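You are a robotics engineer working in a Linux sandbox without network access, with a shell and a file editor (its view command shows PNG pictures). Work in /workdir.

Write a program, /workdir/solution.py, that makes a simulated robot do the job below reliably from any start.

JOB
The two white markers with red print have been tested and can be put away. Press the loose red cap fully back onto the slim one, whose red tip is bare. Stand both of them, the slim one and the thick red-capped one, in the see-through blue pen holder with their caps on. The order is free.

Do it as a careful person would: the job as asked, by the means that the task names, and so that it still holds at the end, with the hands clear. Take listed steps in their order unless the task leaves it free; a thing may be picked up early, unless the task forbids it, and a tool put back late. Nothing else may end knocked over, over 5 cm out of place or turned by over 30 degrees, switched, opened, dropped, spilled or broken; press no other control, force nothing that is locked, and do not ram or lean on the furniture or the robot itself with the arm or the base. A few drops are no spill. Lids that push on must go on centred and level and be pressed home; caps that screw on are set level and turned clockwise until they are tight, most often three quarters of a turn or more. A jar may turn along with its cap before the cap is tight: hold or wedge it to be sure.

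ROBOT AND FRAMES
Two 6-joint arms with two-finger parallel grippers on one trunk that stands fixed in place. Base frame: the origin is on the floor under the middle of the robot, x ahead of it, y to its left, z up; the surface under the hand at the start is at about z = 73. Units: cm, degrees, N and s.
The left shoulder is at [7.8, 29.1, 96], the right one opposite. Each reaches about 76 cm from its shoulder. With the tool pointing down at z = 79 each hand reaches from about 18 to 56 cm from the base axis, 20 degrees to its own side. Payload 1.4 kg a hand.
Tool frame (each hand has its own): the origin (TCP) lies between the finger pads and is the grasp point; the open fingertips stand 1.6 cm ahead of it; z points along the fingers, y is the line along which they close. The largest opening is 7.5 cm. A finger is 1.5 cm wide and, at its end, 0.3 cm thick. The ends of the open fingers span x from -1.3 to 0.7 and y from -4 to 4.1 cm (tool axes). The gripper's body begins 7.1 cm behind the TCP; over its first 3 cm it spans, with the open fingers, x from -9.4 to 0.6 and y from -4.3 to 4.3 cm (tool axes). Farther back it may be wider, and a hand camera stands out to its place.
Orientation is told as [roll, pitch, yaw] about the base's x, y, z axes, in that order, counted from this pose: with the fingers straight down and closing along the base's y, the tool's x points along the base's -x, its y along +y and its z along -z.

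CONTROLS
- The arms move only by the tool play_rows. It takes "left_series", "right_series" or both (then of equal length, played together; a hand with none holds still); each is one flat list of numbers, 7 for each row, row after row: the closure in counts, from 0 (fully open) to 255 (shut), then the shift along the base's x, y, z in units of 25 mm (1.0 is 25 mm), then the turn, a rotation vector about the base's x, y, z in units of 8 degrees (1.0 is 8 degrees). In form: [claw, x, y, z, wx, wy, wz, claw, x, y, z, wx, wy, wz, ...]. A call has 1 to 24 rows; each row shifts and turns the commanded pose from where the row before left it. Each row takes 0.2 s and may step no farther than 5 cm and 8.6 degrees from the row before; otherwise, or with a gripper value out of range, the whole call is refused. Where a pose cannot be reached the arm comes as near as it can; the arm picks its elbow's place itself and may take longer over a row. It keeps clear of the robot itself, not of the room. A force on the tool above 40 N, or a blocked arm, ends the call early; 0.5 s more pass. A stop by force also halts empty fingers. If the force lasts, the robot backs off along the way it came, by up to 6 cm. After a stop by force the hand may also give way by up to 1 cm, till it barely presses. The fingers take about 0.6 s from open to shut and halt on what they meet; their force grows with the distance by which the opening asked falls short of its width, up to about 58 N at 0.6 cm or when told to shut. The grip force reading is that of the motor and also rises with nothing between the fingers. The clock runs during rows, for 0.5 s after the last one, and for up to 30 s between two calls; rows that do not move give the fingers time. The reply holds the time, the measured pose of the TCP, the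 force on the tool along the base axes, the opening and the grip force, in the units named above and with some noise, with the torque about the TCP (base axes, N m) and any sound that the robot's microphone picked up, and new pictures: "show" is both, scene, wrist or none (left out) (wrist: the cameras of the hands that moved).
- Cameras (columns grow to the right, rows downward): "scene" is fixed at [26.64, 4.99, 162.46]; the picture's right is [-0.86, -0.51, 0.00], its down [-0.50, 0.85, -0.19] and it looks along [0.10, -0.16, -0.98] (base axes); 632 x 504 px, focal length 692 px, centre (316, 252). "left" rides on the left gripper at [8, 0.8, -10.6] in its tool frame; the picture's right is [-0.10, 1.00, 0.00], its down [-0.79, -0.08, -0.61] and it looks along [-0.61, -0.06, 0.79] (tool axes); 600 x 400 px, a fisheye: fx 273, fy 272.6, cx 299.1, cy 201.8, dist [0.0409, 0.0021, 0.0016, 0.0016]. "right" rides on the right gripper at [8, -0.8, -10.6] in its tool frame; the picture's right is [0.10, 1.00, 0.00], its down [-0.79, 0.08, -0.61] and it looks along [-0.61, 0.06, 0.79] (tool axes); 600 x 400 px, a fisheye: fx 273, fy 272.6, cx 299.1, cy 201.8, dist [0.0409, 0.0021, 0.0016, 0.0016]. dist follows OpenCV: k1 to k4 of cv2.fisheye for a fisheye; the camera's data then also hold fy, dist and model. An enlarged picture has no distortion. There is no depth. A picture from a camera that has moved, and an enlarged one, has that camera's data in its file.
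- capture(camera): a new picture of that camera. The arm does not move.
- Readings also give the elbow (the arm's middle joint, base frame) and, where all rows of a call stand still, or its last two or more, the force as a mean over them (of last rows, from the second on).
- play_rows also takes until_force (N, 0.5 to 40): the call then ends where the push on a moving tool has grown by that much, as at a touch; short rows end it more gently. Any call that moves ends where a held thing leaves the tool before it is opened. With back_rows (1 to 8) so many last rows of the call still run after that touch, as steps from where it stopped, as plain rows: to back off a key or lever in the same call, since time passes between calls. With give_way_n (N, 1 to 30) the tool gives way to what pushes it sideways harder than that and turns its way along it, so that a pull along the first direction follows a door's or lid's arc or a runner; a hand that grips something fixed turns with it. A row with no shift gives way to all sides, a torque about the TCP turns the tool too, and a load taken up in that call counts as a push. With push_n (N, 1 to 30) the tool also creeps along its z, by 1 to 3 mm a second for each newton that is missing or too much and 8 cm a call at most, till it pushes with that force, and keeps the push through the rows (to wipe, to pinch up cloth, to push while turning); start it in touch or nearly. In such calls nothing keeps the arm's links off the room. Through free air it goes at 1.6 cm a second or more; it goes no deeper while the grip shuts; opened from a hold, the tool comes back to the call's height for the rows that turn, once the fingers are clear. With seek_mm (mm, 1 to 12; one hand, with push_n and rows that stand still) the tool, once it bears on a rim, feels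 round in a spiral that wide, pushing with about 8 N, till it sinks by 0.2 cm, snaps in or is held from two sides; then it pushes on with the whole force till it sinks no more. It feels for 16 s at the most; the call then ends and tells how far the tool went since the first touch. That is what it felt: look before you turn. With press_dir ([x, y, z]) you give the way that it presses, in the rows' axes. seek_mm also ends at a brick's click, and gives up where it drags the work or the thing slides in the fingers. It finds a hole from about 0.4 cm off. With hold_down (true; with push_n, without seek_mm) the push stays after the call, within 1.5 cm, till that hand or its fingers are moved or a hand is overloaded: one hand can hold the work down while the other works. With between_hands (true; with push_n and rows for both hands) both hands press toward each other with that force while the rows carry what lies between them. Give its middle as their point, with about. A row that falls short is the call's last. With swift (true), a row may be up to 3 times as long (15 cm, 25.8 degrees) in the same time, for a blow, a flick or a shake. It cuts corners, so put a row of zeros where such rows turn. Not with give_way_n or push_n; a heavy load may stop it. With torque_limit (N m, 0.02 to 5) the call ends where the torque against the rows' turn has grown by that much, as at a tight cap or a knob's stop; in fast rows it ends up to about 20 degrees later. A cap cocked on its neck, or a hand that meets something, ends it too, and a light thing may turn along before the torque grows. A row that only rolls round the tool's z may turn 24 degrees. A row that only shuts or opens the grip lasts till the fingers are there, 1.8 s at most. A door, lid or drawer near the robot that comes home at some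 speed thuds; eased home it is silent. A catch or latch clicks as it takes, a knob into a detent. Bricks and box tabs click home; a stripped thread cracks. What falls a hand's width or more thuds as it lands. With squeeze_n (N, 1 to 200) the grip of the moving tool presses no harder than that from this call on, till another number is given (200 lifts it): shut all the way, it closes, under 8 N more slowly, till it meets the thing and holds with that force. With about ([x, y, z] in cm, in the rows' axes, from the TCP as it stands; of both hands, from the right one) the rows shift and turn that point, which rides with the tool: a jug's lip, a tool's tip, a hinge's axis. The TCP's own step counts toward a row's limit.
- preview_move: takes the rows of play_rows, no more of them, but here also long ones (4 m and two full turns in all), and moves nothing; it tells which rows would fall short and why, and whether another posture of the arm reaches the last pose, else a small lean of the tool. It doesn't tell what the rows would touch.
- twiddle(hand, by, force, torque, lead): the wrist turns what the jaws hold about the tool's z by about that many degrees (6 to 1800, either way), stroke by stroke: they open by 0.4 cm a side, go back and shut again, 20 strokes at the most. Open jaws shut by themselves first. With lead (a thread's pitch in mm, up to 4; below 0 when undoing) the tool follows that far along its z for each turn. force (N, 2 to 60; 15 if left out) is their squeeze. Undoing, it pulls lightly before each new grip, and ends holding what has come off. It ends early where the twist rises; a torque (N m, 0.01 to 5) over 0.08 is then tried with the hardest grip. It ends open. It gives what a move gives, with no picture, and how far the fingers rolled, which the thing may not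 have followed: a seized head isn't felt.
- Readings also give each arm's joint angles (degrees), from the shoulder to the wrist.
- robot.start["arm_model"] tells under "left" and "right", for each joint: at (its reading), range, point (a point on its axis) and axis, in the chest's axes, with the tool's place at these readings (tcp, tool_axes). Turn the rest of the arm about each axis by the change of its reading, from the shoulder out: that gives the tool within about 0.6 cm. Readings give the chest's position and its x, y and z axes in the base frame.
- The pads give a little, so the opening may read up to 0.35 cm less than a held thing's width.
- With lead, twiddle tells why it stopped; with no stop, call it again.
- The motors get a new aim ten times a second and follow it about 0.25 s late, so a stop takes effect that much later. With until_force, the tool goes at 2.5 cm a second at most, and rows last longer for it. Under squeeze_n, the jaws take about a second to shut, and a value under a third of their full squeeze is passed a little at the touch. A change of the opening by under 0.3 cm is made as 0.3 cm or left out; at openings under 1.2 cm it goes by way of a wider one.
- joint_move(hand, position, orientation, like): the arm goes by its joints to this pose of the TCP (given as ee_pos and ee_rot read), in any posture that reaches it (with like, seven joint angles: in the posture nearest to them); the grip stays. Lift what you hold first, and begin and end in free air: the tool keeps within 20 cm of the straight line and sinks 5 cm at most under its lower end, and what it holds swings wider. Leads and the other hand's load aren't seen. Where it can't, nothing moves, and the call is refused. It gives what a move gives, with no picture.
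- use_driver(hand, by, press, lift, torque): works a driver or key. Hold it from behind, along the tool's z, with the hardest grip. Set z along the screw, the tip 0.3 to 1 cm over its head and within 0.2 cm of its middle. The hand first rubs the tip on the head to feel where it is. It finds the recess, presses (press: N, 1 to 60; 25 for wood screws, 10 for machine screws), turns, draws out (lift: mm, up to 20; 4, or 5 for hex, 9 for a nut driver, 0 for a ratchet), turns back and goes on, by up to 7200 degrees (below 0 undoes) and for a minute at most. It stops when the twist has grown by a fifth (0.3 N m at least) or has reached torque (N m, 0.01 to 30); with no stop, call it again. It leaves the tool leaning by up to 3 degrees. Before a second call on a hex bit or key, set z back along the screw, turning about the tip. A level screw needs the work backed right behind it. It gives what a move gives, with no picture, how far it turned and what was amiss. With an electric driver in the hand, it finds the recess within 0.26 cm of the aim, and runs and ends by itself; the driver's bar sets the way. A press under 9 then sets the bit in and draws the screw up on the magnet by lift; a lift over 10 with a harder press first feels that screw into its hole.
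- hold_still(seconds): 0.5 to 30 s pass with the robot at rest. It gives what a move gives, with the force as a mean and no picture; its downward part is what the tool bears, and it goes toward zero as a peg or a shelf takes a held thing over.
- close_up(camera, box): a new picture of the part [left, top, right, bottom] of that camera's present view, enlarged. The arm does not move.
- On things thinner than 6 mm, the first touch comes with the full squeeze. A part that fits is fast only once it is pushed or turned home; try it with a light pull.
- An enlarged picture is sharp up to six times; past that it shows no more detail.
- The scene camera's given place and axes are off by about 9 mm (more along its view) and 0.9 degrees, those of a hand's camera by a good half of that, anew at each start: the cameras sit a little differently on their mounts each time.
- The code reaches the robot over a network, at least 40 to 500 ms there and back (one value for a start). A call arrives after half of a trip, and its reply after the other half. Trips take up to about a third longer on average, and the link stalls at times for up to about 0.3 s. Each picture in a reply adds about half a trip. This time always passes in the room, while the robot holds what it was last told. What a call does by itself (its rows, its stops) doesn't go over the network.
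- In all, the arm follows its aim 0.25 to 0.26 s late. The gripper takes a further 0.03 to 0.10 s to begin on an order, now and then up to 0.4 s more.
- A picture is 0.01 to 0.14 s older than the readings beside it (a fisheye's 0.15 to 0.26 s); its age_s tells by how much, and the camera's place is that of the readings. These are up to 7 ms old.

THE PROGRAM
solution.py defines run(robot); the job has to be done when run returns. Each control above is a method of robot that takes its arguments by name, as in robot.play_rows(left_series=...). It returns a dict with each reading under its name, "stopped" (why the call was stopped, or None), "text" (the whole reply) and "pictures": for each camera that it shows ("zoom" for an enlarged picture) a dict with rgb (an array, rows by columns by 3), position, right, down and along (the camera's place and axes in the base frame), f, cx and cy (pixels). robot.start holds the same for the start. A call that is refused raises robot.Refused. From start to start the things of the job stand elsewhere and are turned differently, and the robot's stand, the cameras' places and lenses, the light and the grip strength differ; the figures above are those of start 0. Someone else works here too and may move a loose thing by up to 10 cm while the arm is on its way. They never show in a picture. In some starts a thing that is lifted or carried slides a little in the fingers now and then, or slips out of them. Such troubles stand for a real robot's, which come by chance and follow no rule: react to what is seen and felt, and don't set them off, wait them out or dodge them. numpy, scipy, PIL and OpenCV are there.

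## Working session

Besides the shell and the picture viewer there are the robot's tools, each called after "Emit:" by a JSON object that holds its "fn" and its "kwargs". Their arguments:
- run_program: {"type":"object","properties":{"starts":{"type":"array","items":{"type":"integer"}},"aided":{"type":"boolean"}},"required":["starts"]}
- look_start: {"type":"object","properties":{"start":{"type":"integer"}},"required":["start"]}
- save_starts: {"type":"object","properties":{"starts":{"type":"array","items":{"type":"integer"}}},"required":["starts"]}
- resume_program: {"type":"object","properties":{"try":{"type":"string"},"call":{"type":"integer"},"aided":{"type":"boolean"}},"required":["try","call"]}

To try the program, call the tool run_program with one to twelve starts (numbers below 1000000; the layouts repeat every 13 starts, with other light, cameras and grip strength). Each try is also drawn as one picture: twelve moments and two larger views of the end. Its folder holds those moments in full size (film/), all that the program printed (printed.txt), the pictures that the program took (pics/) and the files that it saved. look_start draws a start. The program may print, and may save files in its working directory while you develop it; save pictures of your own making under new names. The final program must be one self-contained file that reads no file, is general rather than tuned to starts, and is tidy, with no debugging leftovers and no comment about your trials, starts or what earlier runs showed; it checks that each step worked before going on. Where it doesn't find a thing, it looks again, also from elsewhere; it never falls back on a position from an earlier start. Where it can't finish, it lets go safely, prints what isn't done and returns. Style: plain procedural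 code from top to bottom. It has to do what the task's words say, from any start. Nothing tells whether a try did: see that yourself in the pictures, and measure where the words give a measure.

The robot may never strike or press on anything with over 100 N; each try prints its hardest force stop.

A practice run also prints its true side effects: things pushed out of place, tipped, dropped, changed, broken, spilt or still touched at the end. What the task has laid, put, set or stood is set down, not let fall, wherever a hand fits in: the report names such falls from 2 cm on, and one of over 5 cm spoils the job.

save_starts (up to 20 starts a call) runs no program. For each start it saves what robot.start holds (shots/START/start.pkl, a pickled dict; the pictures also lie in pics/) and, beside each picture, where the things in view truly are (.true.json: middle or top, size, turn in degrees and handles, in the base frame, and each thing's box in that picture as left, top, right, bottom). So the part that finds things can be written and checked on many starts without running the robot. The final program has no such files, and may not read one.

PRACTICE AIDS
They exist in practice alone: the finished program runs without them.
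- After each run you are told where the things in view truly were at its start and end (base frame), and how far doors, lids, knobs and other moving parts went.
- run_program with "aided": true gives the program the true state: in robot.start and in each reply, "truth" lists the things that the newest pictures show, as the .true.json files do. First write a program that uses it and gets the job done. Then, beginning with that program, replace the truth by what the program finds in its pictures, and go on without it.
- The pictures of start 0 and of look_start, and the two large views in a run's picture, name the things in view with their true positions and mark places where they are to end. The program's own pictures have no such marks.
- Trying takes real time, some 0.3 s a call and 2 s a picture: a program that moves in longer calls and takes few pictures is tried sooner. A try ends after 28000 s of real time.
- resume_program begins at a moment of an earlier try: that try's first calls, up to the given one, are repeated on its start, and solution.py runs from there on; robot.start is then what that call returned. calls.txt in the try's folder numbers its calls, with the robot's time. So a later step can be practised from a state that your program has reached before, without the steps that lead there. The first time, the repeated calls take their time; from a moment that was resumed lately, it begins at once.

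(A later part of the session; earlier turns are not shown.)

```bash
cd /workdir && cat src/d_look.py src/e_plan.py
```

```text
# ---------------------------------------------------------------- looking

def look(camera):
    reply = state["robot"].capture(camera=camera)
    debug_count(reply)
    return make_view(reply["pictures"][camera])


def camera_view(camera, pose=None):
    """A camera's data as it stands now, or with its hand at that pose."""
    view = state["cameras"][camera]
    if camera not in HANDS:
        return view
    (p, R), (offset, axes) = pose or hand_pose(camera), state["lens"][camera]
    right, down, ahead = axes @ R.T
    return dict(view, position=p + R @ offset, right=right, down=down, along=ahead)


def look_closely(camera, points, margin):
    """An enlarged view of these points, with margin (cm) all round; the plain view if they fill it."""
    view, points = camera_view(camera), np.array(points)
    pixels, size = project(view, points), np.array(view["rgb"].shape[1::-1])
    pad = margin / pixel_size(view, points.mean(0))
    low, high = np.maximum(pixels.min(0) - pad, 0), np.minimum(pixels.max(0) + pad, size)
    if np.min(high - low) < 12 or np.max(high - low) > 330:
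        return look(camera)
    reply = state["robot"].close_up(camera=camera, box=[int(v) for v in (*low, *high)])
    debug_count(reply)
    return make_view(reply["pictures"]["zoom"])


def viewing_pose(hand, target, bearing, slope, distance):
    """The pose from which the hand's camera sees the target along that bearing, looking down at that slope."""
    def sight(degrees):
        return heading(bearing) * np.cos(np.radians(degrees)) - UP * np.sin(np.radians(degrees))

    offset, axes = state["lens"][hand]
    ahead, right = sight(slope - 20), heading(bearing + 90)
    R = Rotation.from_matrix(np.array([right, np.cross(ahead, right), ahead]).T @ axes).as_matrix()
    return target - distance * sight(slope) - R @ offset, R


def on_desk(thing, view):
    """The thing slid along the line of sight to where it rests on the desk."""
    name, ray = thing["name"], middle(thing) - view["position"]
    height, axis = (LENGTH[name] / 2, UP) if stands(thing) else (RADIUS[name], unit(across(thing["axis"], UP)))
    centre = view["position"] + ray * (DESK + height - view["position"][2]) / ray[2]
    return make_thing(name, centre - axis * LENGTH[name] / 2, axis, thing["score"])


def is_taken(view, guess):
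    """Is the guess's red part just the sight of another thing that is known?"""
    pixel = project(view, along(guess, LENGTH[guess["name"]] - (0.4 if guess["name"] == "bare" else 2.1)))
    known = [ends(thing) for thing in state["things"].values()]
    known += [ends(in_hand(hand)) for hand in HANDS if state["held"][hand]]
    reaches = [1.3] * len(known)
    if state["stored"] and state["holder"]:
        known.append([state["holder"]["top"] - 8 * UP, state["holder"]["top"] + 2 * UP])
        reaches.append(HOLDER_RADIUS)
    return any(segment_distance(pixel, *project(view, line)) * pixel_size(view, line[1]) < reach
               for line, reach in zip(known, reaches))


def find_thing(camera, view, name):
    """The thing as it lies or stands on the desk; None if this camera does not show it."""
    guesses = rough_guesses(view, name, False) + (rough_guesses(view, name, True) if name == "cap" else [])
    guesses = sorted((g for g in guesses if g["score"] > 0.2 and not is_taken(view, g)), key=lambda g: -g["score"])
    fits = []
    for guess in guesses[:4]:
        if fits and max(fit["score"] for fit in fits) > SURE:
            break
        close = look_closely(camera, ends(guess), 2.5)
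        fit = fit_thing(close, guess, [0.6, 0.5, 0.8], [2 if stands(guess) else 6, 2], [0.4, 0.2, 0.1])
        fits.append(on_desk(mouth_first(close, fit) if name == "cap" and not stands(fit) else fit, close))
        debug("   find", camera, "rough", guess["score"], show(fits[-1]))
    return max((fit for fit in fits if fit["score"] > SEEN), key=lambda fit: fit["score"], default=None)


def find_holder(camera, view):
    for spot in blue_spots(view):
        close = look_closely(camera, [spot], 9)
        holder = fit_holder(close, spot, 4, 3 if camera in HANDS else 0.7)
        debug("   holder", holder)
        if holder["score"] > SEEN:
            ray = holder["top"] - close["position"]
            return dict(holder, top=holder["top"] + ray * (RIM - holder["top"][2]) / ray[2])
    return None


def lookouts():
    """Poses from which the hands' cameras see the working part of the desk."""
    return [(hand, viewing_pose(hand, np.array([x, y, DESK]), bearing, 60, 32))
            for hand, x, y, bearing in [("right", 46, -12, 20), ("left", 46, 8, -25), ("right", 56, -8, 25), ("left", 54, 18, -10)]]


def survey(names, wanted):
    """Look for the holder and these things with the scene camera; if a wanted one is missing, with the hands' too."""
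    for hand in HANDS:
        park(hand)
    state["things"], state["holder"] = {}, None
    for camera, pose in [("scene", None)] + lookouts():
        if pose and not travel(camera, pose):
            continue
        view = look(camera)
        state["holder"] = state["holder"] or find_holder(camera, view)
        for name in names:
            thing = state["things"].get(name) or find_thing(camera, view, name)
            if thing:
                state["things"][name] = thing
        if pose:
            park(camera)
        else:
            state["free"] = free_desk(view, state["things"].values())
        if state["holder"] and all(name in state["things"] for name in wanted):
            return


def check_grip(hand, sideways=0.07):
    """Measure how the held thing sits in the fingers. False if it is not there."""
    if not state["held"][hand]:
        return False
    pose = hand_pose(hand)
    guess = to_base(state["held"][hand], pose)
    view = look_closely(hand, ends(guess), 2)
    span, depth, swing = ((0, CLIP), 0.1, 1) if guess["name"] == "cap" else (None, 0.2, 2)
    fit = fit_thing(view, guess, [0.6, sideways, depth], [6 * sideways, swing], [0.4, 0.2, 0.1, 0.05], pose[1][:, 1], span)
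    debug("   grip", hand, state["held"][hand], "->", to_tool(fit, pose), "gap", finger_gap(hand))
    if fit["score"] > AS_EXPECTED:
        state["held"][hand] = to_tool(fit, pose)
    return fit["score"] > AS_EXPECTED


def offset_by_sights(sights, doubt):
    """How one upright thing is offset from another and how it leans from it, out of two views.

    Each sight (line of sight, offset, lean) counts only across its line. doubt draws the lean toward none."""
    rows, offsets, leans = [], [], []
    for ray, offset, lean in sights:
        _, upward, sideways = frame(unit(ray), UP).T
        rows += [sideways, 0.3 * upward]
        offsets += [row @ offset for row in rows[-2:]]
        leans.append(sideways @ lean)
    offset = np.linalg.lstsq(np.array(rows), np.array(offsets), rcond=None)[0]
    lean = np.linalg.lstsq(np.r_[rows[::2], doubt * np.eye(3)], np.r_[leans, 0, 0, 0], rcond=None)[0]
    debug("   offset", offset, "resid", np.array(rows) @ offset - offsets, "tilts", np.degrees(leans), "lean", np.degrees(lean))
    return offset, lean


# ---------------------------------------------------------------- choosing grips and places

def grip_at(name, s, slope):
    """A thing in the tool frame, pinched at s, its axis turned by slope from the tool's x toward the wrist."""
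    axis = np.array([np.cos(np.radians(slope)), 0.0, -np.sin(np.radians(slope))])
    return make_thing(name, PAD - s * axis, axis)


def placing_pose(held, foot, axis, side):
    """The tool's pose that puts the held thing there, with the fingers closing along side."""
    R = frame(axis, side) @ frame(held["axis"], [0, 1, 0]).T
    return foot - R @ held["foot"], R


def closing_sides(held, thing):
    """Directions in which the fingers may close on a thing on the desk, each with a cost."""
    if stands(thing):
        return [(0.0, side) for side in heading(np.arange(0, 360, 10.0))]
    level = np.cross(thing["axis"], UP) * np.sign(held["axis"][0])
    return [((roll / 15) ** 2, turn(thing["axis"], roll) @ level) for roll in (0, -9, 9, -17, 17)]


def free_room(points):
    """The least distance from these points to where the desk is not bare."""
    cells = np.clip((2 * np.array(points)[:, :2] + [0, 100]).astype(int), 0, np.array(state["free"].shape) - 1)
    return float(state["free"][cells[:, 0], cells[:, 1]].min())


def risk(hand, pose, rise, spheres, ignore=None):
    """How cramped the hand is at the pose, and its joints up to `rise` over it; infinite where it cannot be."""
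    joints = joint_margin(hand, pose)
    if joints < 2:
        return np.inf
    points, radii = placed_spheres(spheres, pose)
    margins = np.array([(min(joints, joint_margin(hand, raised(pose, rise))) - 2) / 5,
                        clearance(points, radii, ignore) - 0.2,
                        (np.min((points[:, 2] - radii)[6:]) - DESK - 0.2) / 0.8])
    return float(np.exp(-margins) @ [1, 3, 1]) if margins.min() > 0 else np.inf


def cheapest(options):
    """The option whose first item, its cost, is least; None if none is feasible. After failures the choice varies."""
    return min((option for option in options if option[0] < np.inf), default=None,
               key=lambda option: option[0] + 0.5 * state["failures"] * state["dice"].random())


def best_grasp(thing, grips):
    """Of the grips (cost, hand, thing in the tool frame), the easiest here: cost, hand, grip and closing side."""
    spheres, options = hand_spheres(OPENING), []
    for later, hand, held in grips:
        for extra, side in closing_sides(held, thing):
            pose = placing_pose(held, thing["foot"], thing["axis"], side)
            cost = later + extra + risk(hand, pose, 7, spheres, thing["name"])
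            if cost < np.inf:
                options.append((cost + 0.5 * np.exp(-free_room(placed_spheres(spheres[:2], pose)[0])), hand, held, side))
    return cheapest(options)


def best_place(hand, grips):
    """Where to put the held thing down so that it can be taken with one of the grips: cost and tool pose."""
    held, spheres, options = state["held"][hand], hand_spheres(OPENING), []
    name, standing = held["name"], abs(held["axis"][2]) > 0.85
    for centre in level_grid(np.arange(29, 47, 4.0), np.arange(-18, 19, 4.0), DESK).reshape(-1, 3):
        for axis in [UP] if standing else heading(np.arange(0, 360, 30.0)):
            thing = make_thing(name, centre if standing else centre + RADIUS[name] * UP - axis * LENGTH[name] / 2, axis)
            points = np.linspace(*ends(thing), 6)
            room = min(free_room(points) + 1, clearance(points, np.zeros(6)))
            for extra, side in closing_sides(held, thing)[::5] * (room > 1):
                pose = placing_pose(held, thing["foot"], axis, side)
                cost = risk(hand, pose, 5, spheres) + 2 * np.exp(1 - room / 1.5)
                options.append((cost + np.linalg.norm(pose[0] - hand_pose(hand)[0]) / 200, pose, thing))
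    ranked = []
    for cost, pose, thing in sorted((o for o in options if o[0] < np.inf), key=lambda option: option[0])[:120]:
        again = best_grasp(thing, grips)
        ranked.append((cost + (again[0] if again else 5 + angle(thing["axis"], [0, -1, 0]) / 30), pose))
    return cheapest(ranked)


def compartments(holder):
    """Offsets from the holder's axis to the middle of each of its empty compartments."""
    offsets = 2.46 * heading(holder["spin"] + (SPOKES + np.r_[SPOKES[1:], 360]) / 2)
    return [o for o in offsets if all(np.linalg.norm(o - used) > 1.8 for used in state["stored"].values())]


def best_insertion(hand, held):
    """How to stand the held marker in the holder: cost, the compartment's offset and the closing side."""
    spheres, options = hand_spheres(OPENING - 1), []
    inward = heading(-65.0 if hand == "left" else 65.0)  # fingers that point this way leave room for the other hand to watch
    for offset in compartments(state["holder"]):
        foot = state["holder"]["top"] + offset - (RIM - HOLDER_FLOOR) * UP
        for side in heading(np.arange(0, 360, 10.0)):
            pose = placing_pose(held, foot, UP, side)
            cost = risk(hand, pose, 17, spheres)
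            if cost < np.inf:
                cost += 0.5 * risk(hand, (pose[0] - 5 * pose[1][:, 2], pose[1]), 4, spheres)
                cost += 0.6 * (1 - pose[1][:, 2] @ inward) + 0.03 * (2.46 - offset @ pose[1][:, 2]) * (not state["stored"])
                options.append((cost, offset, side))
    return cheapest(options)


def storing_grips(name):
    """Grips by the cap's end that let a hand stand the marker in the holder."""
    grips = [(hand, grip_at(name, 12.2, slope)) for hand in HANDS for slope in (156, 164, 172)]
    plans = [best_insertion(hand, held) for hand, held in grips]
    return [(plan[0], *grip) for plan, grip in zip(plans, grips) if plan]


def standing_grips():
    """The grip that lets the right hand stand the bare marker on the desk, with its neck free."""
    return [(0.0, "right", grip_at("bare", 7.5, 20))]


def best_lookouts(hand, working_pose):
    """Two poses, well apart, from which the hand's camera watches the other hand work over the holder, with their cost."""
    worker, spheres, choices = other_hand(hand), hand_spheres(7.5), []
    busy = [arm_spheres(worker, raised(working_pose, -drop), hand_spheres(OPENING, state["held"][worker])) for drop in (0, 13)]
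    ahead = unit(across(working_pose[1][:, 2], UP))
    for bearing in np.arange(-110, 111, 10.0):
        options = []
        for slope in (30, 38, 46, 54):
            for distance in (26, 30, 34, 40):
                pose = viewing_pose(hand, state["holder"]["top"], bearing, slope, distance)
                cost = risk(hand, pose, 0, spheres)
                if cost < np.inf:
                    room = min(distance_between(arm_spheres(hand, pose, spheres), arm) for arm in busy)
                    cost += np.exp((3 - room) / 1.5) + (heading(bearing) @ ahead) ** 4 + distance / 30 + abs(slope - 42) / 40
                    options.append((cost if room > 3 else np.inf, bearing, pose))
        choices += filter(None, [cheapest(options)])
    return cheapest([(a[0] + b[0] + 0.6 / np.sin(np.radians(a[1] - b[1])) ** 2, a[2], b[2])
                     for a in choices for b in choices if 20 <= a[1] - b[1] <= 120])


def best_capping():
    """Where the right hand stands the marker and how the left brings the cap: cost, spot and both closing sides."""
    marker, cap = state["held"]["right"], state["held"]["left"]
    spheres, options = hand_spheres(1.2), []
    cap_sides = np.arange(-55, -29, 5.0) if abs(cap["axis"][2]) > 0.85 else np.arange(135, 180, 5.0)
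    for spot in level_grid(np.arange(27, 40, 2.0), np.arange(-8, 11, 2.0), DESK).reshape(-1, 3):
        for marker_side in heading(np.arange(18, 31, 4.0)):
            below = placing_pose(marker, spot, UP, marker_side)
            cost = risk("right", below, 4, spheres) + np.exp(1.5 - free_room([spot]))
            cost += 0.5 * np.exp(-free_room([below[0] + below[1] @ [-9.4, 0, -7.1]]) / 2)
            for cap_side in heading(cap_sides) if cost < np.inf else []:
                above = placing_pose(cap, spot + SHOULDER * UP, UP, cap_side)
                hands = distance_between(placed_spheres(spheres, below), placed_spheres(spheres, above))
                arms = distance_between(arm_spheres("right", below, spheres[:0]), arm_spheres("left", above, spheres[:0]))
                cramped = 2 * np.exp(-hands) + np.exp((3 - arms) / 1.5)
                options.append((cost + risk("left", above, 8, spheres) + cramped, spot, marker_side, cap_side))
    return cheapest(options)
```

```bash
cd /workdir && cat src/f_job.py src/g_run.py
```

```text
# ---------------------------------------------------------------- taking and putting down

def pick(hand, held, side):
    """Take a thing off the desk with that grip, guided by the hand's camera."""
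    name = held["name"]
    thing = state["things"][name]
    set_opening(hand, OPENING)
    if not travel(hand, raised(placing_pose(held, thing["foot"], thing["axis"], side), 7)):
        return False
    for spread, bands in [(1.3, [0.9, 0.5, 0.25, 0.12]), (0.4, [0.4, 0.2, 0.1, 0.06])]:
        view = look_closely(hand, ends(thing), 2.5 + 2 * spread)
        thing = fit_thing(view, thing, [spread, spread, 0.6] if not stands(thing) else [0.6, spread, spread],
                          [3, 3] if stands(thing) else [2 + 2 * spread, 2], bands)
        debug("   pick", show(thing), "at", hand_pose(hand)[0])
        if thing["score"] < SEEN:
            return False
        pose = placing_pose(held, thing["foot"], thing["axis"], side)
        if not steer(hand, raised(pose, 3 if spread > 1 else 1.5), 1.5):
            return False
    if not settle(hand, raised(pose, 1.5), 0.25, 2):
        return False
    if stands(thing):
        arrived = steer(hand, pose) and settle(hand, pose, 0.2, 2)
        grip(hand, 0 if arrived else OPENING, 20)
    else:
        height = lower(hand, pose, 1.3)
        debug("   touch", height)
        arrived = height is not None and height < 1.45
    if arrived:
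        grip(hand, 0)
    debug("   gap", finger_gap(hand))
    if not arrived or abs(finger_gap(hand) - 2 * RADIUS[name] + 0.1) > 0.35:
        grip(hand, OPENING)
        rise(hand, 5)
        return False
    del state["things"][name]
    state["held"][hand] = held
    rise(hand, 4.5)
    if state["held"][hand] and not check_grip(hand, 0.25):
        set_down(hand, pose)
    return state["held"][hand] is not None


def set_down(hand, pose):
    """From just above the pose, lower the held thing till the desk bears it, let go and rise."""
    steer(hand, raised(pose, 1.8))
    height = lower(hand, pose, 1.5)
    debug("   set down", height)
    relax(hand)
    state["held"][hand] = None
    grip(hand, OPENING)
    rise(hand, 5)


def put_down(hand, grips):
    """Put the held thing on a free part of the desk, if possible where one of the grips can take it."""
    place = best_place(hand, grips)
    debug("put down", place and place[0])
    if place and travel(hand, raised(place[1], 4)):
        set_down(hand, place[1])
    return not state["held"][hand]


def take(name, grips):
    """Take the thing with one of the grips. Where none can reach it, lay it better for the next attempt."""
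    thing = state["things"][name]
    grasp = best_grasp(thing, grips)
    debug("take", name, grasp)
    if grasp:
        return pick(*grasp[1:])
    holds = [(2.6, 100), (2.6, 112)] if stands(thing) else [(LENGTH[name] * part, slope) for part in (0.35, 0.5, 0.65)
                                                           for slope in (-15, 0, 20, 160, 180, 195)]
    grasp = best_grasp(thing, [(0.0, hand, grip_at(name, *hold)) for hand in HANDS if not state["held"][hand] for hold in holds])
    debug("stage", name, grasp)
    if grasp and pick(*grasp[1:]):
        put_down(grasp[1], grips)
    return False


def holding(name):
    """The hand that holds the thing, if any."""
    return next((hand for hand in HANDS if state["held"][hand] and state["held"][hand]["name"] == name), None)


def find_again(wanted, others=()):
    """Survey the desk for all that should lie on it, then for others. True if the holder and the wanted things are known."""
    names = [name for name in ("thick", "slim") if name not in state["stored"] and (name == "thick" or state["capped"])]
    names += [] if state["capped"] else ["bare", "cap"]
    survey([name for name in (*names, *others) if not holding(name)], [name for name in wanted if not holding(name)])
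    debug("SURVEY", state["holder"] and state["holder"]["top"], [show(t) for t in state["things"].values()])
    debug_truth("red ink", "slim permanent marker cap", "pen holder")
    return state["holder"] is not None and all(name in state["things"] or holding(name) for name in wanted)


# ---------------------------------------------------------------- the cap onto the slim marker

def take_marker_and_cap():
    """The cap into the left hand and the bare marker into the right."""
    if not find_again(["bare", "cap"]):
        return False
    if not holding("cap"):
        holds = [(2.8, 112), (2.8, 118)] if stands(state["things"]["cap"]) else [(3.0, 20), (3.0, 28)]
        if not take("cap", [(0.3 * i, "left", grip_at("cap", *hold)) for i, hold in enumerate(holds)]):
            return False
        park("left")
    if not holding("bare"):
        take("bare", standing_grips())
    return holding("cap") == "left" and holding("bare") == "right"


def stand_marker(spot, side):
    """Stand the bare marker on its butt, still in the right hand, so that the desk takes the push."""
    if not (travel("right", raised(placing_pose(state["held"]["right"], spot, UP, side), 3)) and check_grip("right")):
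        return False
    pose = placing_pose(state["held"]["right"], spot, UP, side)
    height = lower("right", pose, 2) if steer("right", raised(pose, 1.8)) else None
    debug("stand", height)
    return height is not None and abs(height) < 1.8


def bring_cap(side):
    """Bring the cap roughly over the nib, by the left hand's camera. Returns the marker as that camera has it."""
    marker = in_hand("right")
    pose = placing_pose(state["held"]["left"], along(marker, NIB + 3), UP, side)
    beyond = unit(across(-pose[1][:, 0], UP))  # from here the cap does not hide the nib from the camera
    if not (travel("left", (pose[0] + 1.2 * beyond, pose[1])) and check_grip("left")):
        return None
    view = look_closely("left", [along(marker, 8), along(marker, NIB)], 5)
    normal = np.cross(UP, along(marker, NIB) - view["position"])
    marker = fit_thing(view, marker, [0.9, 1.6, 1.6], [4, 2], [0.25, 0.15, 0.08, 0.05], normal, (CLEAR, NIB))
    debug("   nib for left", show(marker), "for right", show(in_hand("right")))
    if marker["score"] < SEEN:
        return None
    pose = placing_pose(state["held"]["left"], along(marker, NIB + 2.2), UP, side)
    return marker if settle("left", pose, 0.3, 2) else None


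def sight_of_cap(camera, marker, cap, mouth, spread):
    """The marker as that hand's camera sees it, and the sight of the cap's mouth from the marker's axis at `mouth`.

    What the camera's own hand holds is well known; the other thing is searched within spread. None if one is not seen."""
    view = look_closely(camera, [along(marker, CLEAR), along(cap, 2.5)], 1 + 2 * spread)
    normal = np.cross(UP, along(marker, mouth) - view["position"])
    own, foreign = ([0.2, 0.15, 0.1], [1.5, 1]), ([spread] * 3, [4, 2])
    bands = [0.25, 0.15, 0.08, 0.04]
    marker_spread = ([0.05, spread / 2, 0.05], [0.2, 0.2]) if mouth < NIB else own if camera == "right" else foreign
    marker = fit_thing(view, marker, *marker_spread, bands, normal, (CLEAR, min(NIB, mouth - 0.6)))
    cap = fit_thing(view, cap, *(own if camera == "left" else foreign), bands, normal, (0, CLIP))
    debug("   sight", camera, show(marker), show(cap))
    if marker["score"] < AS_EXPECTED or cap["score"] < PARTLY_HIDDEN:
        return None
    point = along(marker, mouth)
    return marker, ((point if camera == "left" else cap["foot"]) - view["position"], cap["foot"] - point, cap["axis"] - marker["axis"])


def thread_cap(marker_for_left):
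    """Lead the cap's mouth over the nib, down the cone and onto the neck, sighting it with both cameras at each halt.

    Returns the marker's axis as the left hand has to follow it; None if the cap does not get onto the neck."""
    halts, tolerances = (NIB + 1, NIB - 0.5, NECK + 0.3, NECK - 0.6), (0.25, 0.15, 0.09)
    marker, skew = in_hand("right"), np.zeros(3)  # skew: how far the cap drifts aside for each centimetre that it rises
    mouth, halt, risen = NIB + 2.2, 0, 0.0
    cap = dict(in_hand("left"), foot=along(marker, mouth))
    for i in range(20):
        right = sight_of_cap("right", marker, cap, mouth, 0.3 if i else 0.7)
        left = sight_of_cap("left", marker_for_left, in_hand("left"), mouth, 0.3)
        if not (right and left):
            return None
        marker, marker_for_left, axis = right[0], left[0], right[0]["axis"]
        offset, lean = offset_by_sights([right[1], left[1]], 0.1)
        skew += across(along(marker, mouth) + offset - cap["foot"], axis) * risen / (risen ** 2 + 1.5)
        cap = make_thing("cap", along(marker, mouth) + offset, axis)
        mouth, miss, way = mouth + offset @ axis, across(offset, axis), unit(axis - skew)
        debug("thread", "halt", halt, "mouth", mouth, "miss", miss, np.linalg.norm(miss), "lean", angle(axis + lean, axis), "way", way)
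        debug_truth("red ink slim permanent marker", "slim permanent marker cap")
        if mouth < NECK - 0.3:
            state["held"]["right"] = to_tool(marker, hand_pose("right"))
            return way
        (p, R), pivot, upright = hand_pose("left"), in_hand("left")["foot"], aligning(axis + lean, axis)
        stuck = halt and mouth > halts[halt] + 0.3 or halt == 3
        onward = not stuck and mouth < halts[halt] + 0.4 and np.linalg.norm(miss) < tolerances[halt] and angle(axis + lean, axis) < 4
        halt += 1 if onward else -1 if stuck else 0
        pose = pivot + upright @ (p - pivot) - miss + (halts[halt] - mouth) * way, upright @ R
        if not (lower("left", pose, 0, way) is not None if onward else settle("left", pose, 0.06, 3)):
            return None
        moved = in_hand("left")["foot"] - pivot
        risen = moved @ axis
        cap["foot"], mouth = cap["foot"] + moved + skew * risen, mouth + risen
    return None


def cap_on_marker():
    """Does the right hand's camera show the cap on the marker that this hand holds?"""
    marker = in_hand("right")
    guess = make_thing("cap", along(marker, SHOULDER + 0.3), marker["axis"])
    view = look_closely("right", [along(marker, 8), along(guess, CAP_LENGTH)], 1)
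    normal = np.cross(UP, guess["foot"] - view["position"])
    cap = fit_thing(view, guess, [0.5, 0.1, 0.1], [2, 1], [0.4, 0.2, 0.1, 0.05], normal)
    debug("   seat", show(cap), (cap["foot"] - marker["foot"]) @ marker["axis"])
    return cap["score"] > AS_EXPECTED


def press_cap(way):
    """Push the cap along the marker's axis, harder step by step till it is heard to snap, and ease off again."""
    state["snapped"] = False
    p, R = hand_pose("left")
    if lower("left", (p - 0.7 * way, R), 0, way) is None:
        return False
    start, mouth, drift = hand_pose("left"), in_hand("left")["foot"], np.zeros(3)
    for force in (7, 14, 21, 28):
        offset = start[0] - hand_pose("left")[0]
        drift += 0.5 * across(offset, way)
        pushed = push("left", (start[0] + drift - way * (offset @ way), start[1]), mouth, -force * way)
        debug("   press", force, hand_pose("left")[0] - start[0], "F", state["reply"]["left_ft_force"], "R", hand_pose("right")[0])
        if not pushed or state["snapped"] and force > 20:
            break
    push("left", (start[0] - way * ((start[0] - hand_pose("left")[0]) @ way) / 2, start[1]), mouth, 0 * way)
    return state["snapped"]


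def cap_marker():
    """One attempt to press the cap onto the slim marker and lay that down."""
    if not take_marker_and_cap():
        return False
    plan = best_capping()
    debug("capping", plan)
    if not plan:
        put_down("right", standing_grips())
        return False
    _, spot, marker_side, cap_side = plan
    if not stand_marker(spot, marker_side):
        return False
    debug_save("align", plan=plan)
    marker = bring_cap(cap_side)
    way = marker and thread_cap(marker)
    snapped = way is not None and press_cap(way)
    if snapped:
        state["held"]["left"] = None
        grip("left", OPENING)
    rise("left", 5.5, 1.0)
    state["capped"] = bool(snapped and (not holding("bare") or cap_on_marker()))
    debug_truth("red ink slim permanent marker", "slim permanent marker cap")
    park("left")
    if state["capped"] and holding("bare"):
        state["held"]["right"]["name"] = "slim"
        put_down("right", storing_grips("slim"))
    return state["capped"]


# ---------------------------------------------------------------- a marker into the holder

def sight_of_holder(hand, offset):
    """The other hand's sight of the carried marker's butt from a compartment's mouth; None if it does not see both."""
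    marker, known = in_hand(hand), state["holder"]
    view = look_closely(other_hand(hand), [known["top"], along(marker, 9)], 7)
    holder = fit_holder(view, known["top"], 5, 3, known["spin"])
    seen = fit_upright_marker(view, dict(marker, foot=marker["foot"] + 0.5 * (holder["top"] - known["top"])))
    debug("   watch", holder, show(seen), "own", show(marker))
    debug_truth("red ink", "pen holder")
    if holder["score"] < AS_EXPECTED or seen["score"] < SEEN or np.linalg.norm(seen["foot"] - holder["top"]) > 11:
        return None
    upright = aligning(holder["axis"], UP)
    offset = turn(UP, holder["spin"] - known["spin"]) @ offset
    return upright @ (seen["foot"] - view["position"]), upright @ (seen["foot"] - holder["top"]) - offset, upright @ seen["axis"] - UP


def enter_holder(hand, offset, side, lookouts):
    """Bring the marker's butt through a compartment's mouth. Returns the tool's pose for the butt at the rim, or None."""
    for _ in range(3):
        sights = [travel(other_hand(hand), pose) and sight_of_holder(hand, offset) for pose in lookouts]
        if not all(sights) or not state["held"][hand]:
            return None
        lookouts = lookouts[::-1]
        miss, lean = offset_by_sights(sights, 0.4)
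        butt = in_hand(hand)["foot"]
        if np.linalg.norm((butt - miss - state["holder"]["top"] - offset)[:2]) > 4:
            return None
        held = to_tool(make_thing(state["held"][hand]["name"], butt, UP + lean), hand_pose(hand))
        pose = placing_pose(held, butt - miss, UP, side)
        if not (steer(hand, raised(pose, max(miss[2], 1.5))) and settle(hand, raised(pose, 1.5), 0.25, 2)):
            return None
        sight = state["held"][hand] and sight_of_holder(hand, offset)
        if not sight:
            return None
        expected = to_base(held, hand_pose(hand))["foot"] - to_base(held, pose)["foot"]
        surprise = across(sight[1] - expected, unit(sight[0]))
        debug("enter", "miss", miss, "surprise", surprise)
        if np.linalg.norm(surprise) < 0.9:
            pose = pose[0] - surprise, pose[1]
            height = lower(hand, pose, 1.8, UP, 0.5)
            debug("   rim", height)
            debug_truth("red ink", "pen holder")
            if height is None or height < -1.5:
                return height and pose
            rise(hand, 2)
    return None


def stand_in_holder(hand, bottom):
    """Lower the marker to the holder's floor, let go and draw back. False if it does not get down."""
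    for height in (6.5, 4, 1.5):
        if not steer(hand, raised(bottom, height)) or hand_pose(hand)[0][2] > bottom[0][2] + height + 0.8:
            break
    height = lower(hand, bottom, 1.5)
    debug("   floor", height)
    debug_truth("red ink", "pen holder")
    if state["held"][hand] and hand_pose(hand)[0][2] > bottom[0][2] + 1.8:
        return False
    relax(hand)
    state["held"][hand] = None
    grip(hand, OPENING - 0.8)
    p, R = hand_pose(hand)
    steer(hand, (p - 5 * R[:, 2] + UP, R))
    return True


def seen_in_holder(camera, name):
    """Does the camera show the marker's cap standing out of its compartment?"""
    top = state["holder"]["top"]
    guess = make_thing(name, top + state["stored"][name] - (RIM - HOLDER_FLOOR) * UP, UP)
    view = look_closely(camera, [top, top + 4 * UP], 7)
    normal = np.cross(UP, top - view["position"])
    fit = fit_thing(view, guess, [1.2, 1.8, 1.0], [8, 5], [0.9, 0.5, 0.25, 0.12], normal, (10.3, LENGTH[name]))
    debug("   in holder", camera, show(fit))
    return fit["score"] > SEEN


def store_marker(name):
    """One attempt to stand a capped marker in the holder."""
    if not find_again([name]):
        return False
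    if not holding(name) and not take(name, storing_grips(name)):
        return False
    hand = holding(name)
    watcher = other_hand(hand)
    plan = best_insertion(hand, state["held"][hand])
    debug("insertion", hand, plan)
    if plan:
        _, offset, side = plan
        over = placing_pose(state["held"][hand], state["holder"]["top"] + offset + (6 if state["stored"] else 4) * UP, UP, side)
        plan = best_lookouts(watcher, over)
        debug("lookouts", plan and [plan[0], plan[1][0], plan[2][0]])
    if not plan:
        put_down(hand, storing_grips(name))
        return False
    if not (travel(hand, over) and check_grip(hand)):
        return False
    debug_save("insert", plan=plan)
    set_opening(watcher, 7.5)
    at_rim = enter_holder(hand, offset, side, plan[1:])
    released = at_rim and stand_in_holder(hand, raised(at_rim, HOLDER_FLOOR - RIM))
    if released:
        state["stored"][name] = offset
    elif state["held"][hand]:
        rise(hand, max(0.0, over[0][2] - hand_pose(hand)[0][2]))
    confirmed = released and seen_in_holder(watcher, name)
    park(watcher)
    return confirmed or (released and name not in look_for_strays([name]))


def look_for_strays(names):
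    """Which of these markers lie on the desk after all? They no longer count as stored."""
    find_again([], names)
    strays = [name for name in names if name in state["things"]]
    for name in strays:
        del state["stored"][name]
    return strays


# ---------------------------------------------------------------- the job

def begin(robot):
    start = robot.start
    state.clear()
    state.update(robot=robot, reply=start, cameras=start["pictures"], things={}, holder=None, free=None,
                 stored={}, capped=False, snapped=False, failures=0, dice=np.random.default_rng(0),
                 arm={}, aim={}, slack={}, claw={}, lens={}, held=dict.fromkeys(HANDS))
    for hand in HANDS:
        picture = start["pictures"][hand]
        p, R = state["aim"][hand] = hand_pose(hand)
        state["arm"][hand] = make_arm(start, hand)
        state["slack"][hand] = np.array([-SLACK, SLACK]) / 2
        state["claw"][hand] = 0
        state["lens"][hand] = R.T @ (picture["position"] - p), camera_axes(picture) @ R


def attempt(tries, step, *arguments):
    """Try a step till it works, so many times at most."""
    for failures in range(tries):
        state["failures"] = failures
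        try:
            if step(*arguments):
                return True
        except state["robot"].Refused as refusal:
            print("A call was refused:", refusal)
        debug("FAILED", step.__name__, arguments)
    return False


def empty_hands():
    """Put down what the hands still hold: on a free part of the desk, else right below."""
    for hand in HANDS:
        if state["held"][hand] and not attempt(3, put_down, hand, []):
            lowest = min(end[2] for end in ends(in_hand(hand)))
            set_down(hand, raised(hand_pose(hand), DESK + 0.5 - lowest))
        park(hand)
    return True


def run(robot):
    begin(robot)
    for _ in range(ROUNDS):
        if "thick" not in state["stored"]:
            attempt(TRIES, store_marker, "thick")
            attempt(2, empty_hands)
        if not state["capped"] and not attempt(TRIES, cap_marker):
            attempt(2, empty_hands)
        if state["capped"] and "slim" not in state["stored"]:
            attempt(TRIES, store_marker, "slim")
            attempt(2, empty_hands)
        attempt(1, look_for_strays, list(state["stored"]))
        if len(state["stored"]) == 2:
            break
    debug_truth("red ink", "slim permanent marker cap", "pen holder")
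    if not state["capped"]:
        print("Not done: the cap is not on the slim marker.")
    for name in ("thick", "slim"):
        if name not in state["stored"]:
            print(f"Not done: the {name} marker does not stand in the holder.")
```

```bash
cd /workdir && cat dev/log.sh && grep -n "" runs/021_start200/log.txt | grep -v "steer" | tail -60 | cut -c1-260; ls runs/021_start200 | head -20; ls runs/021_start200/film
```

```text
#!/bin/bash
f=$(ls runs/$1/log.txt runs/$1/*/log.txt runs/$1/printed.txt 2>/dev/null | head -1)
grep -v "steer\|KEYS\|find scene\|   holder {\| seam \| watch \|travel" $f | sed 's/name: //g; s/, score: 1.0//g; s/axis: //g; s/foot: //g; s/[()]//g; s/  */ /g' | cut -c1-${2:-200}
200:[193|156] travel right [ 25. -30.  95.] rows 16 spare 0.3
201:[197|159]    holder {top: ([61.24, -8.04, 83.94]), spin: (126.72), score: 0.90, axis: ([-0., -0.,  1.])}
202:[197|160]    find scene rough 0.93 slim mid [ 39.34 -11.26  73.65] axis [ 0.5  -0.87  0.  ] score 0.90
203:[197|160] SURVEY [61.26 -8.05 83.9 ] [slim mid [ 39.34 -11.26  73.65] axis [ 0.5  -0.87  0.  ] score 0.90]
204:[197|160] TRUTH thick [60.9, -5.7, 80.0] y2 t0; slim [37.6, -11.1, 73.7] y-150 t90; cap [40.1, -15.6, 73.6] y-150 t90; holder [60.0, -8.1, 78.4] y87 t0
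205:[197|160] take slim ((1.09), right, {name: slim, foot: ([10.85,  0.  ,  5.96]), axis: ([-0.91,  0.  , -0.41]), score: 1.0}, ([0.87, 0.5 , 0.  ]))
206:[197|160] travel right [ 42.09 -16.06  81.69] rows 10 spare 0.3
207:[201|162]    pick slim mid [ 38.65 -11.29  73.64] axis [ 0.49 -0.87  0.02] score 0.97 at [ 42.09 -16.2   82.12]
209:[203|164]    pick slim mid [ 38.32 -11.44  73.71] axis [ 0.49 -0.87  0.03] score 0.92 at [ 41.58 -15.85  77.86]
217:[211|171]    touch -0.19
218:[212|172]    gap 1.25
220:[214|174]    grip right {name: slim, foot: ([10.85,  0.  ,  5.96]), axis: ([-0.91,  0.  , -0.41]), score: 1.0} -> {name: slim, foot: ([10.82,  0.05,  6.01]), axis: ([-0.91,  0.01, -0.42]), score: 0.77} gap 1.34
221:[214|174] insertion right ((1.02), ([-0.47, -2.41,  0.  ]), ([-0.87,  0.5 ,  0.  ]))
222:[214|174] lookouts [(3.94), ([45.19, -5.24, 98.4 ]), ([54.82,  3.07, 96.4 ])]
223:[214|174] travel right [ 60.5  -11.28 102.25] rows 21 spare 0.25
224:[220|176]    grip right {name: slim, foot: ([10.82,  0.05,  6.01]), axis: ([-0.91,  0.01, -0.42]), score: 0.77} -> {name: slim, foot: ([10.86,  0.16,  5.84]), axis: ([-0.92, -0.  , -0.4 ]), score: 0.49} gap 1.25
225:[220|176] travel left [45.19 -5.24 98.4 ] rows 14 spare 3.48
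226:[224|178]    seam 0.83 body 0.37
227:[224|178]    watch {top: ([61.27, -8.45, 83.6 ]), spin: (127.99), score: 0.66, axis: ([-0.  , -0.02,  1.  ])} slim mid [ 59.82 -10.32  93.34] axis [ 0.04 -0.07  1.  ] score 0.83 own slim mid [ 60.5  -10.62  95.51] axis [0.06 0.03 1.  ] score 0.49
228:[224|178] TRUTH thick [62.5, -5.4, 80.0] y5 t0; slim [61.6, -9.4, 93.1] y-8 t10; holder [61.8, -7.9, 78.4] y90 t0
229:[224|178] travel left [54.82  3.07 96.4 ] rows 7 spare 3.44
230:[226|180]    seam 0.94 body 0.6
231:[226|180]    watch {top: ([61.36, -7.82, 84.02]), spin: (127.80), score: 0.61, axis: ([-0.01,  0.01,  1.  ])} slim mid [60.78 -9.01 93.73] axis [-0.08 -0.06  0.99] score 0.94 own slim mid [ 60.51 -10.61  95.55] axis [0.06 0.03 1.  ] score 0.49
232:[226|180] TRUTH thick [62.5, -5.4, 80.0] y5 t0; slim [61.7, -9.4, 93.1] y-8 t10; holder [61.8, -7.9, 78.4] y90 t0
233:[226|180]    offset [1.12 0.44 2.  ] resid [ 0.    0.08  0.01 -0.08] tilts [2.09 5.76] lean [-4.84 -1.16 -0.  ]
236:[230|183]    seam 0.91 body 0.56
237:[230|183]    watch {top: ([61.41, -7.89, 83.96]), spin: (127.73), score: 0.61, axis: ([-0.01,  0.01,  1.  ])} slim mid [ 60.71 -10.15  93.16] axis [-0.01 -0.02  1.  ] score 0.91 own slim mid [ 60.19 -10.93  94.9 ] axis [0.13 0.06 0.99] score 0.49
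238:[230|183] TRUTH thick [62.5, -5.4, 80.0] y5 t0; slim [61.0, -9.5, 92.7] y-7 t10; holder [61.8, -7.9, 78.4] y90 t0
239:[230|183] enter miss [1.12 0.44 2.  ] surprise [-0.08 -0.37  0.6 ]
248:[239|191]    rim -0.45
249:[239|191] TRUTH thick [62.5, -5.4, 80.0] y5 t0; slim [61.0, -9.5, 92.7] y-7 t10; holder [61.8, -7.9, 78.4] y90 t0
251:[240|192] travel left [54.82  3.07 96.4 ] rows [] spare 7.53
252:[240|193]    seam 0.91 body 0.58
253:[240|193]    watch {top: ([61.36, -7.82, 84.01]), spin: (127.62), score: 0.61, axis: ([-0.  ,  0.01,  1.  ])} slim mid [60.69 -9.77 92.81] axis [-0.02 -0.03  1.  ] score 0.91 own slim mid [ 60.07 -10.39  94.54] axis [0.14 0.05 0.99] score 0.49
254:[240|193] TRUTH thick [62.5, -5.3, 80.0] y5 t0; slim [61.0, -9.2, 92.3] y-7 t10; holder [61.8, -7.9, 78.4] y90 t0
255:[240|193] travel left [45.19 -5.24 98.4 ] rows 7 spare 2.94
256:[243|195]    seam 0.85 body 0.58
257:[243|195]    watch {top: ([61.2 , -8.36, 83.69]), spin: (127.88), score: 0.57, axis: ([-0.  , -0.02,  1.  ])} slim mid [60.02 -9.78 92.58] axis [ 0.07 -0.18  0.98] score 0.85 own slim mid [ 60.08 -10.39  94.54] axis [0.14 0.05 0.99] score 0.49
258:[243|195] TRUTH thick [62.5, -5.3, 80.0] y5 t0; slim [61.0, -9.2, 92.3] y-7 t10; holder [61.8, -7.9, 78.4] y90 t0
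259:[243|195]    offset [-0.93  2.18  2.46] resid [ 0.01 -0.11  0.01  0.11] tilts [1.56 7.55] lean [ 1.1  -6.62 -0.  ]
263:[247|199]    seam 0.88 body 0.58
264:[247|199]    watch {top: ([61.41, -8.51, 83.66]), spin: (126.30), score: 0.53, axis: ([-0.01, -0.  ,  1.  ])} slim mid [ 60.86 -11.51  91.22] axis [ 0.05 -0.06  1.  ] score 0.88 own slim mid [ 60.8  -11.8   93.48] axis [0.12 0.16 0.98] score 0.49
265:[247|199] TRUTH thick [62.5, -5.3, 80.0] y5 t0; slim [61.5, -10.8, 91.0] y-7 t5; holder [61.8, -7.9, 78.4] y90 t0
266:[247|199] enter miss [-0.93  2.18  2.46] surprise [-0.42 -0.18 -0.62]
275:[256|207]    rim -2.14
276:[256|207] TRUTH thick [62.5, -5.3, 80.0] y5 t0; slim [61.5, -10.8, 91.0] y-7 t5; holder [61.8, -7.9, 78.4] y90 t0
290:[270|220]    floor 0.07
291:[270|220] TRUTH thick [62.5, -5.3, 80.0] y5 t0; slim [61.5, -10.8, 91.0] y-7 t5; holder [61.8, -7.9, 78.4] y90 t0
293:[275|224]    in holder left slim mid [ 60.76 -10.33  80.4 ] axis [ 0.02 -0.02  1.  ] score 0.96
294:[275|224] travel left [25. 30. 95.] rows 14 spare 4.76
295:[279|225] travel right [ 25. -30.  95.] rows 11 spare 1.81
296:[282|228]    holder {top: ([62.84, -7.74, 84.22]), spin: (489.43), score: 0.78, axis: ([-0.01, -0.  ,  1.  ])}
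297:[282|229]    find scene rough 0.23 thick mid [ 71.73 -28.41  73.85] axis [ 1.   -0.01  0.  ] score 0.13
298:[282|230]    find scene rough 0.23 thick mid [ 71.33 -24.57  73.85] axis [ 0.82 -0.57  0.  ] score 0.14
299:[282|231]    find scene rough 0.26 slim mid [ 72.49 -27.05  73.65] axis [-0.97 -0.22  0.  ] score 0.28
300:[282|232]    find scene rough 0.24 slim mid [ 71.13 -24.45  73.65] axis [ 0.84 -0.54  0.  ] score 0.13
301:[282|232] SURVEY [63.03 -7.81 83.9 ] []
302:[282|232] TRUTH thick [62.5, -5.3, 80.0] y5 t0; slim [62.1, -10.0, 79.9] y-7 t0
303:[282|232] FAILED look_for_strays ([thick, slim],)
304:[282|232] TRUTH thick [62.5, -5.3, 80.0] y5 t0; slim [62.1, -10.0, 79.9] y-7 t0
arg_001.pkl
arg_002.pkl
arg_003.pkl
arg_004.pkl
arg_005.pkl
arg_006.pkl
arg_007.pkl
arg_008.pkl
arg_009.pkl
arg_010.pkl
arg_011.pkl
arg_012.pkl
arg_013.pkl
arg_014.pkl
arg_015.pkl
arg_016.pkl
arg_017.pkl
arg_018.pkl
arg_019.pkl
arg_020.pkl
00_0s.png
01_21s.png
02_40s.png
03_65s.png
04_76s.png
05_98s.png
06_119s.png
07_148s.png
08_174s.png
09_208s.png
10_245s.png
11_285s.png
```

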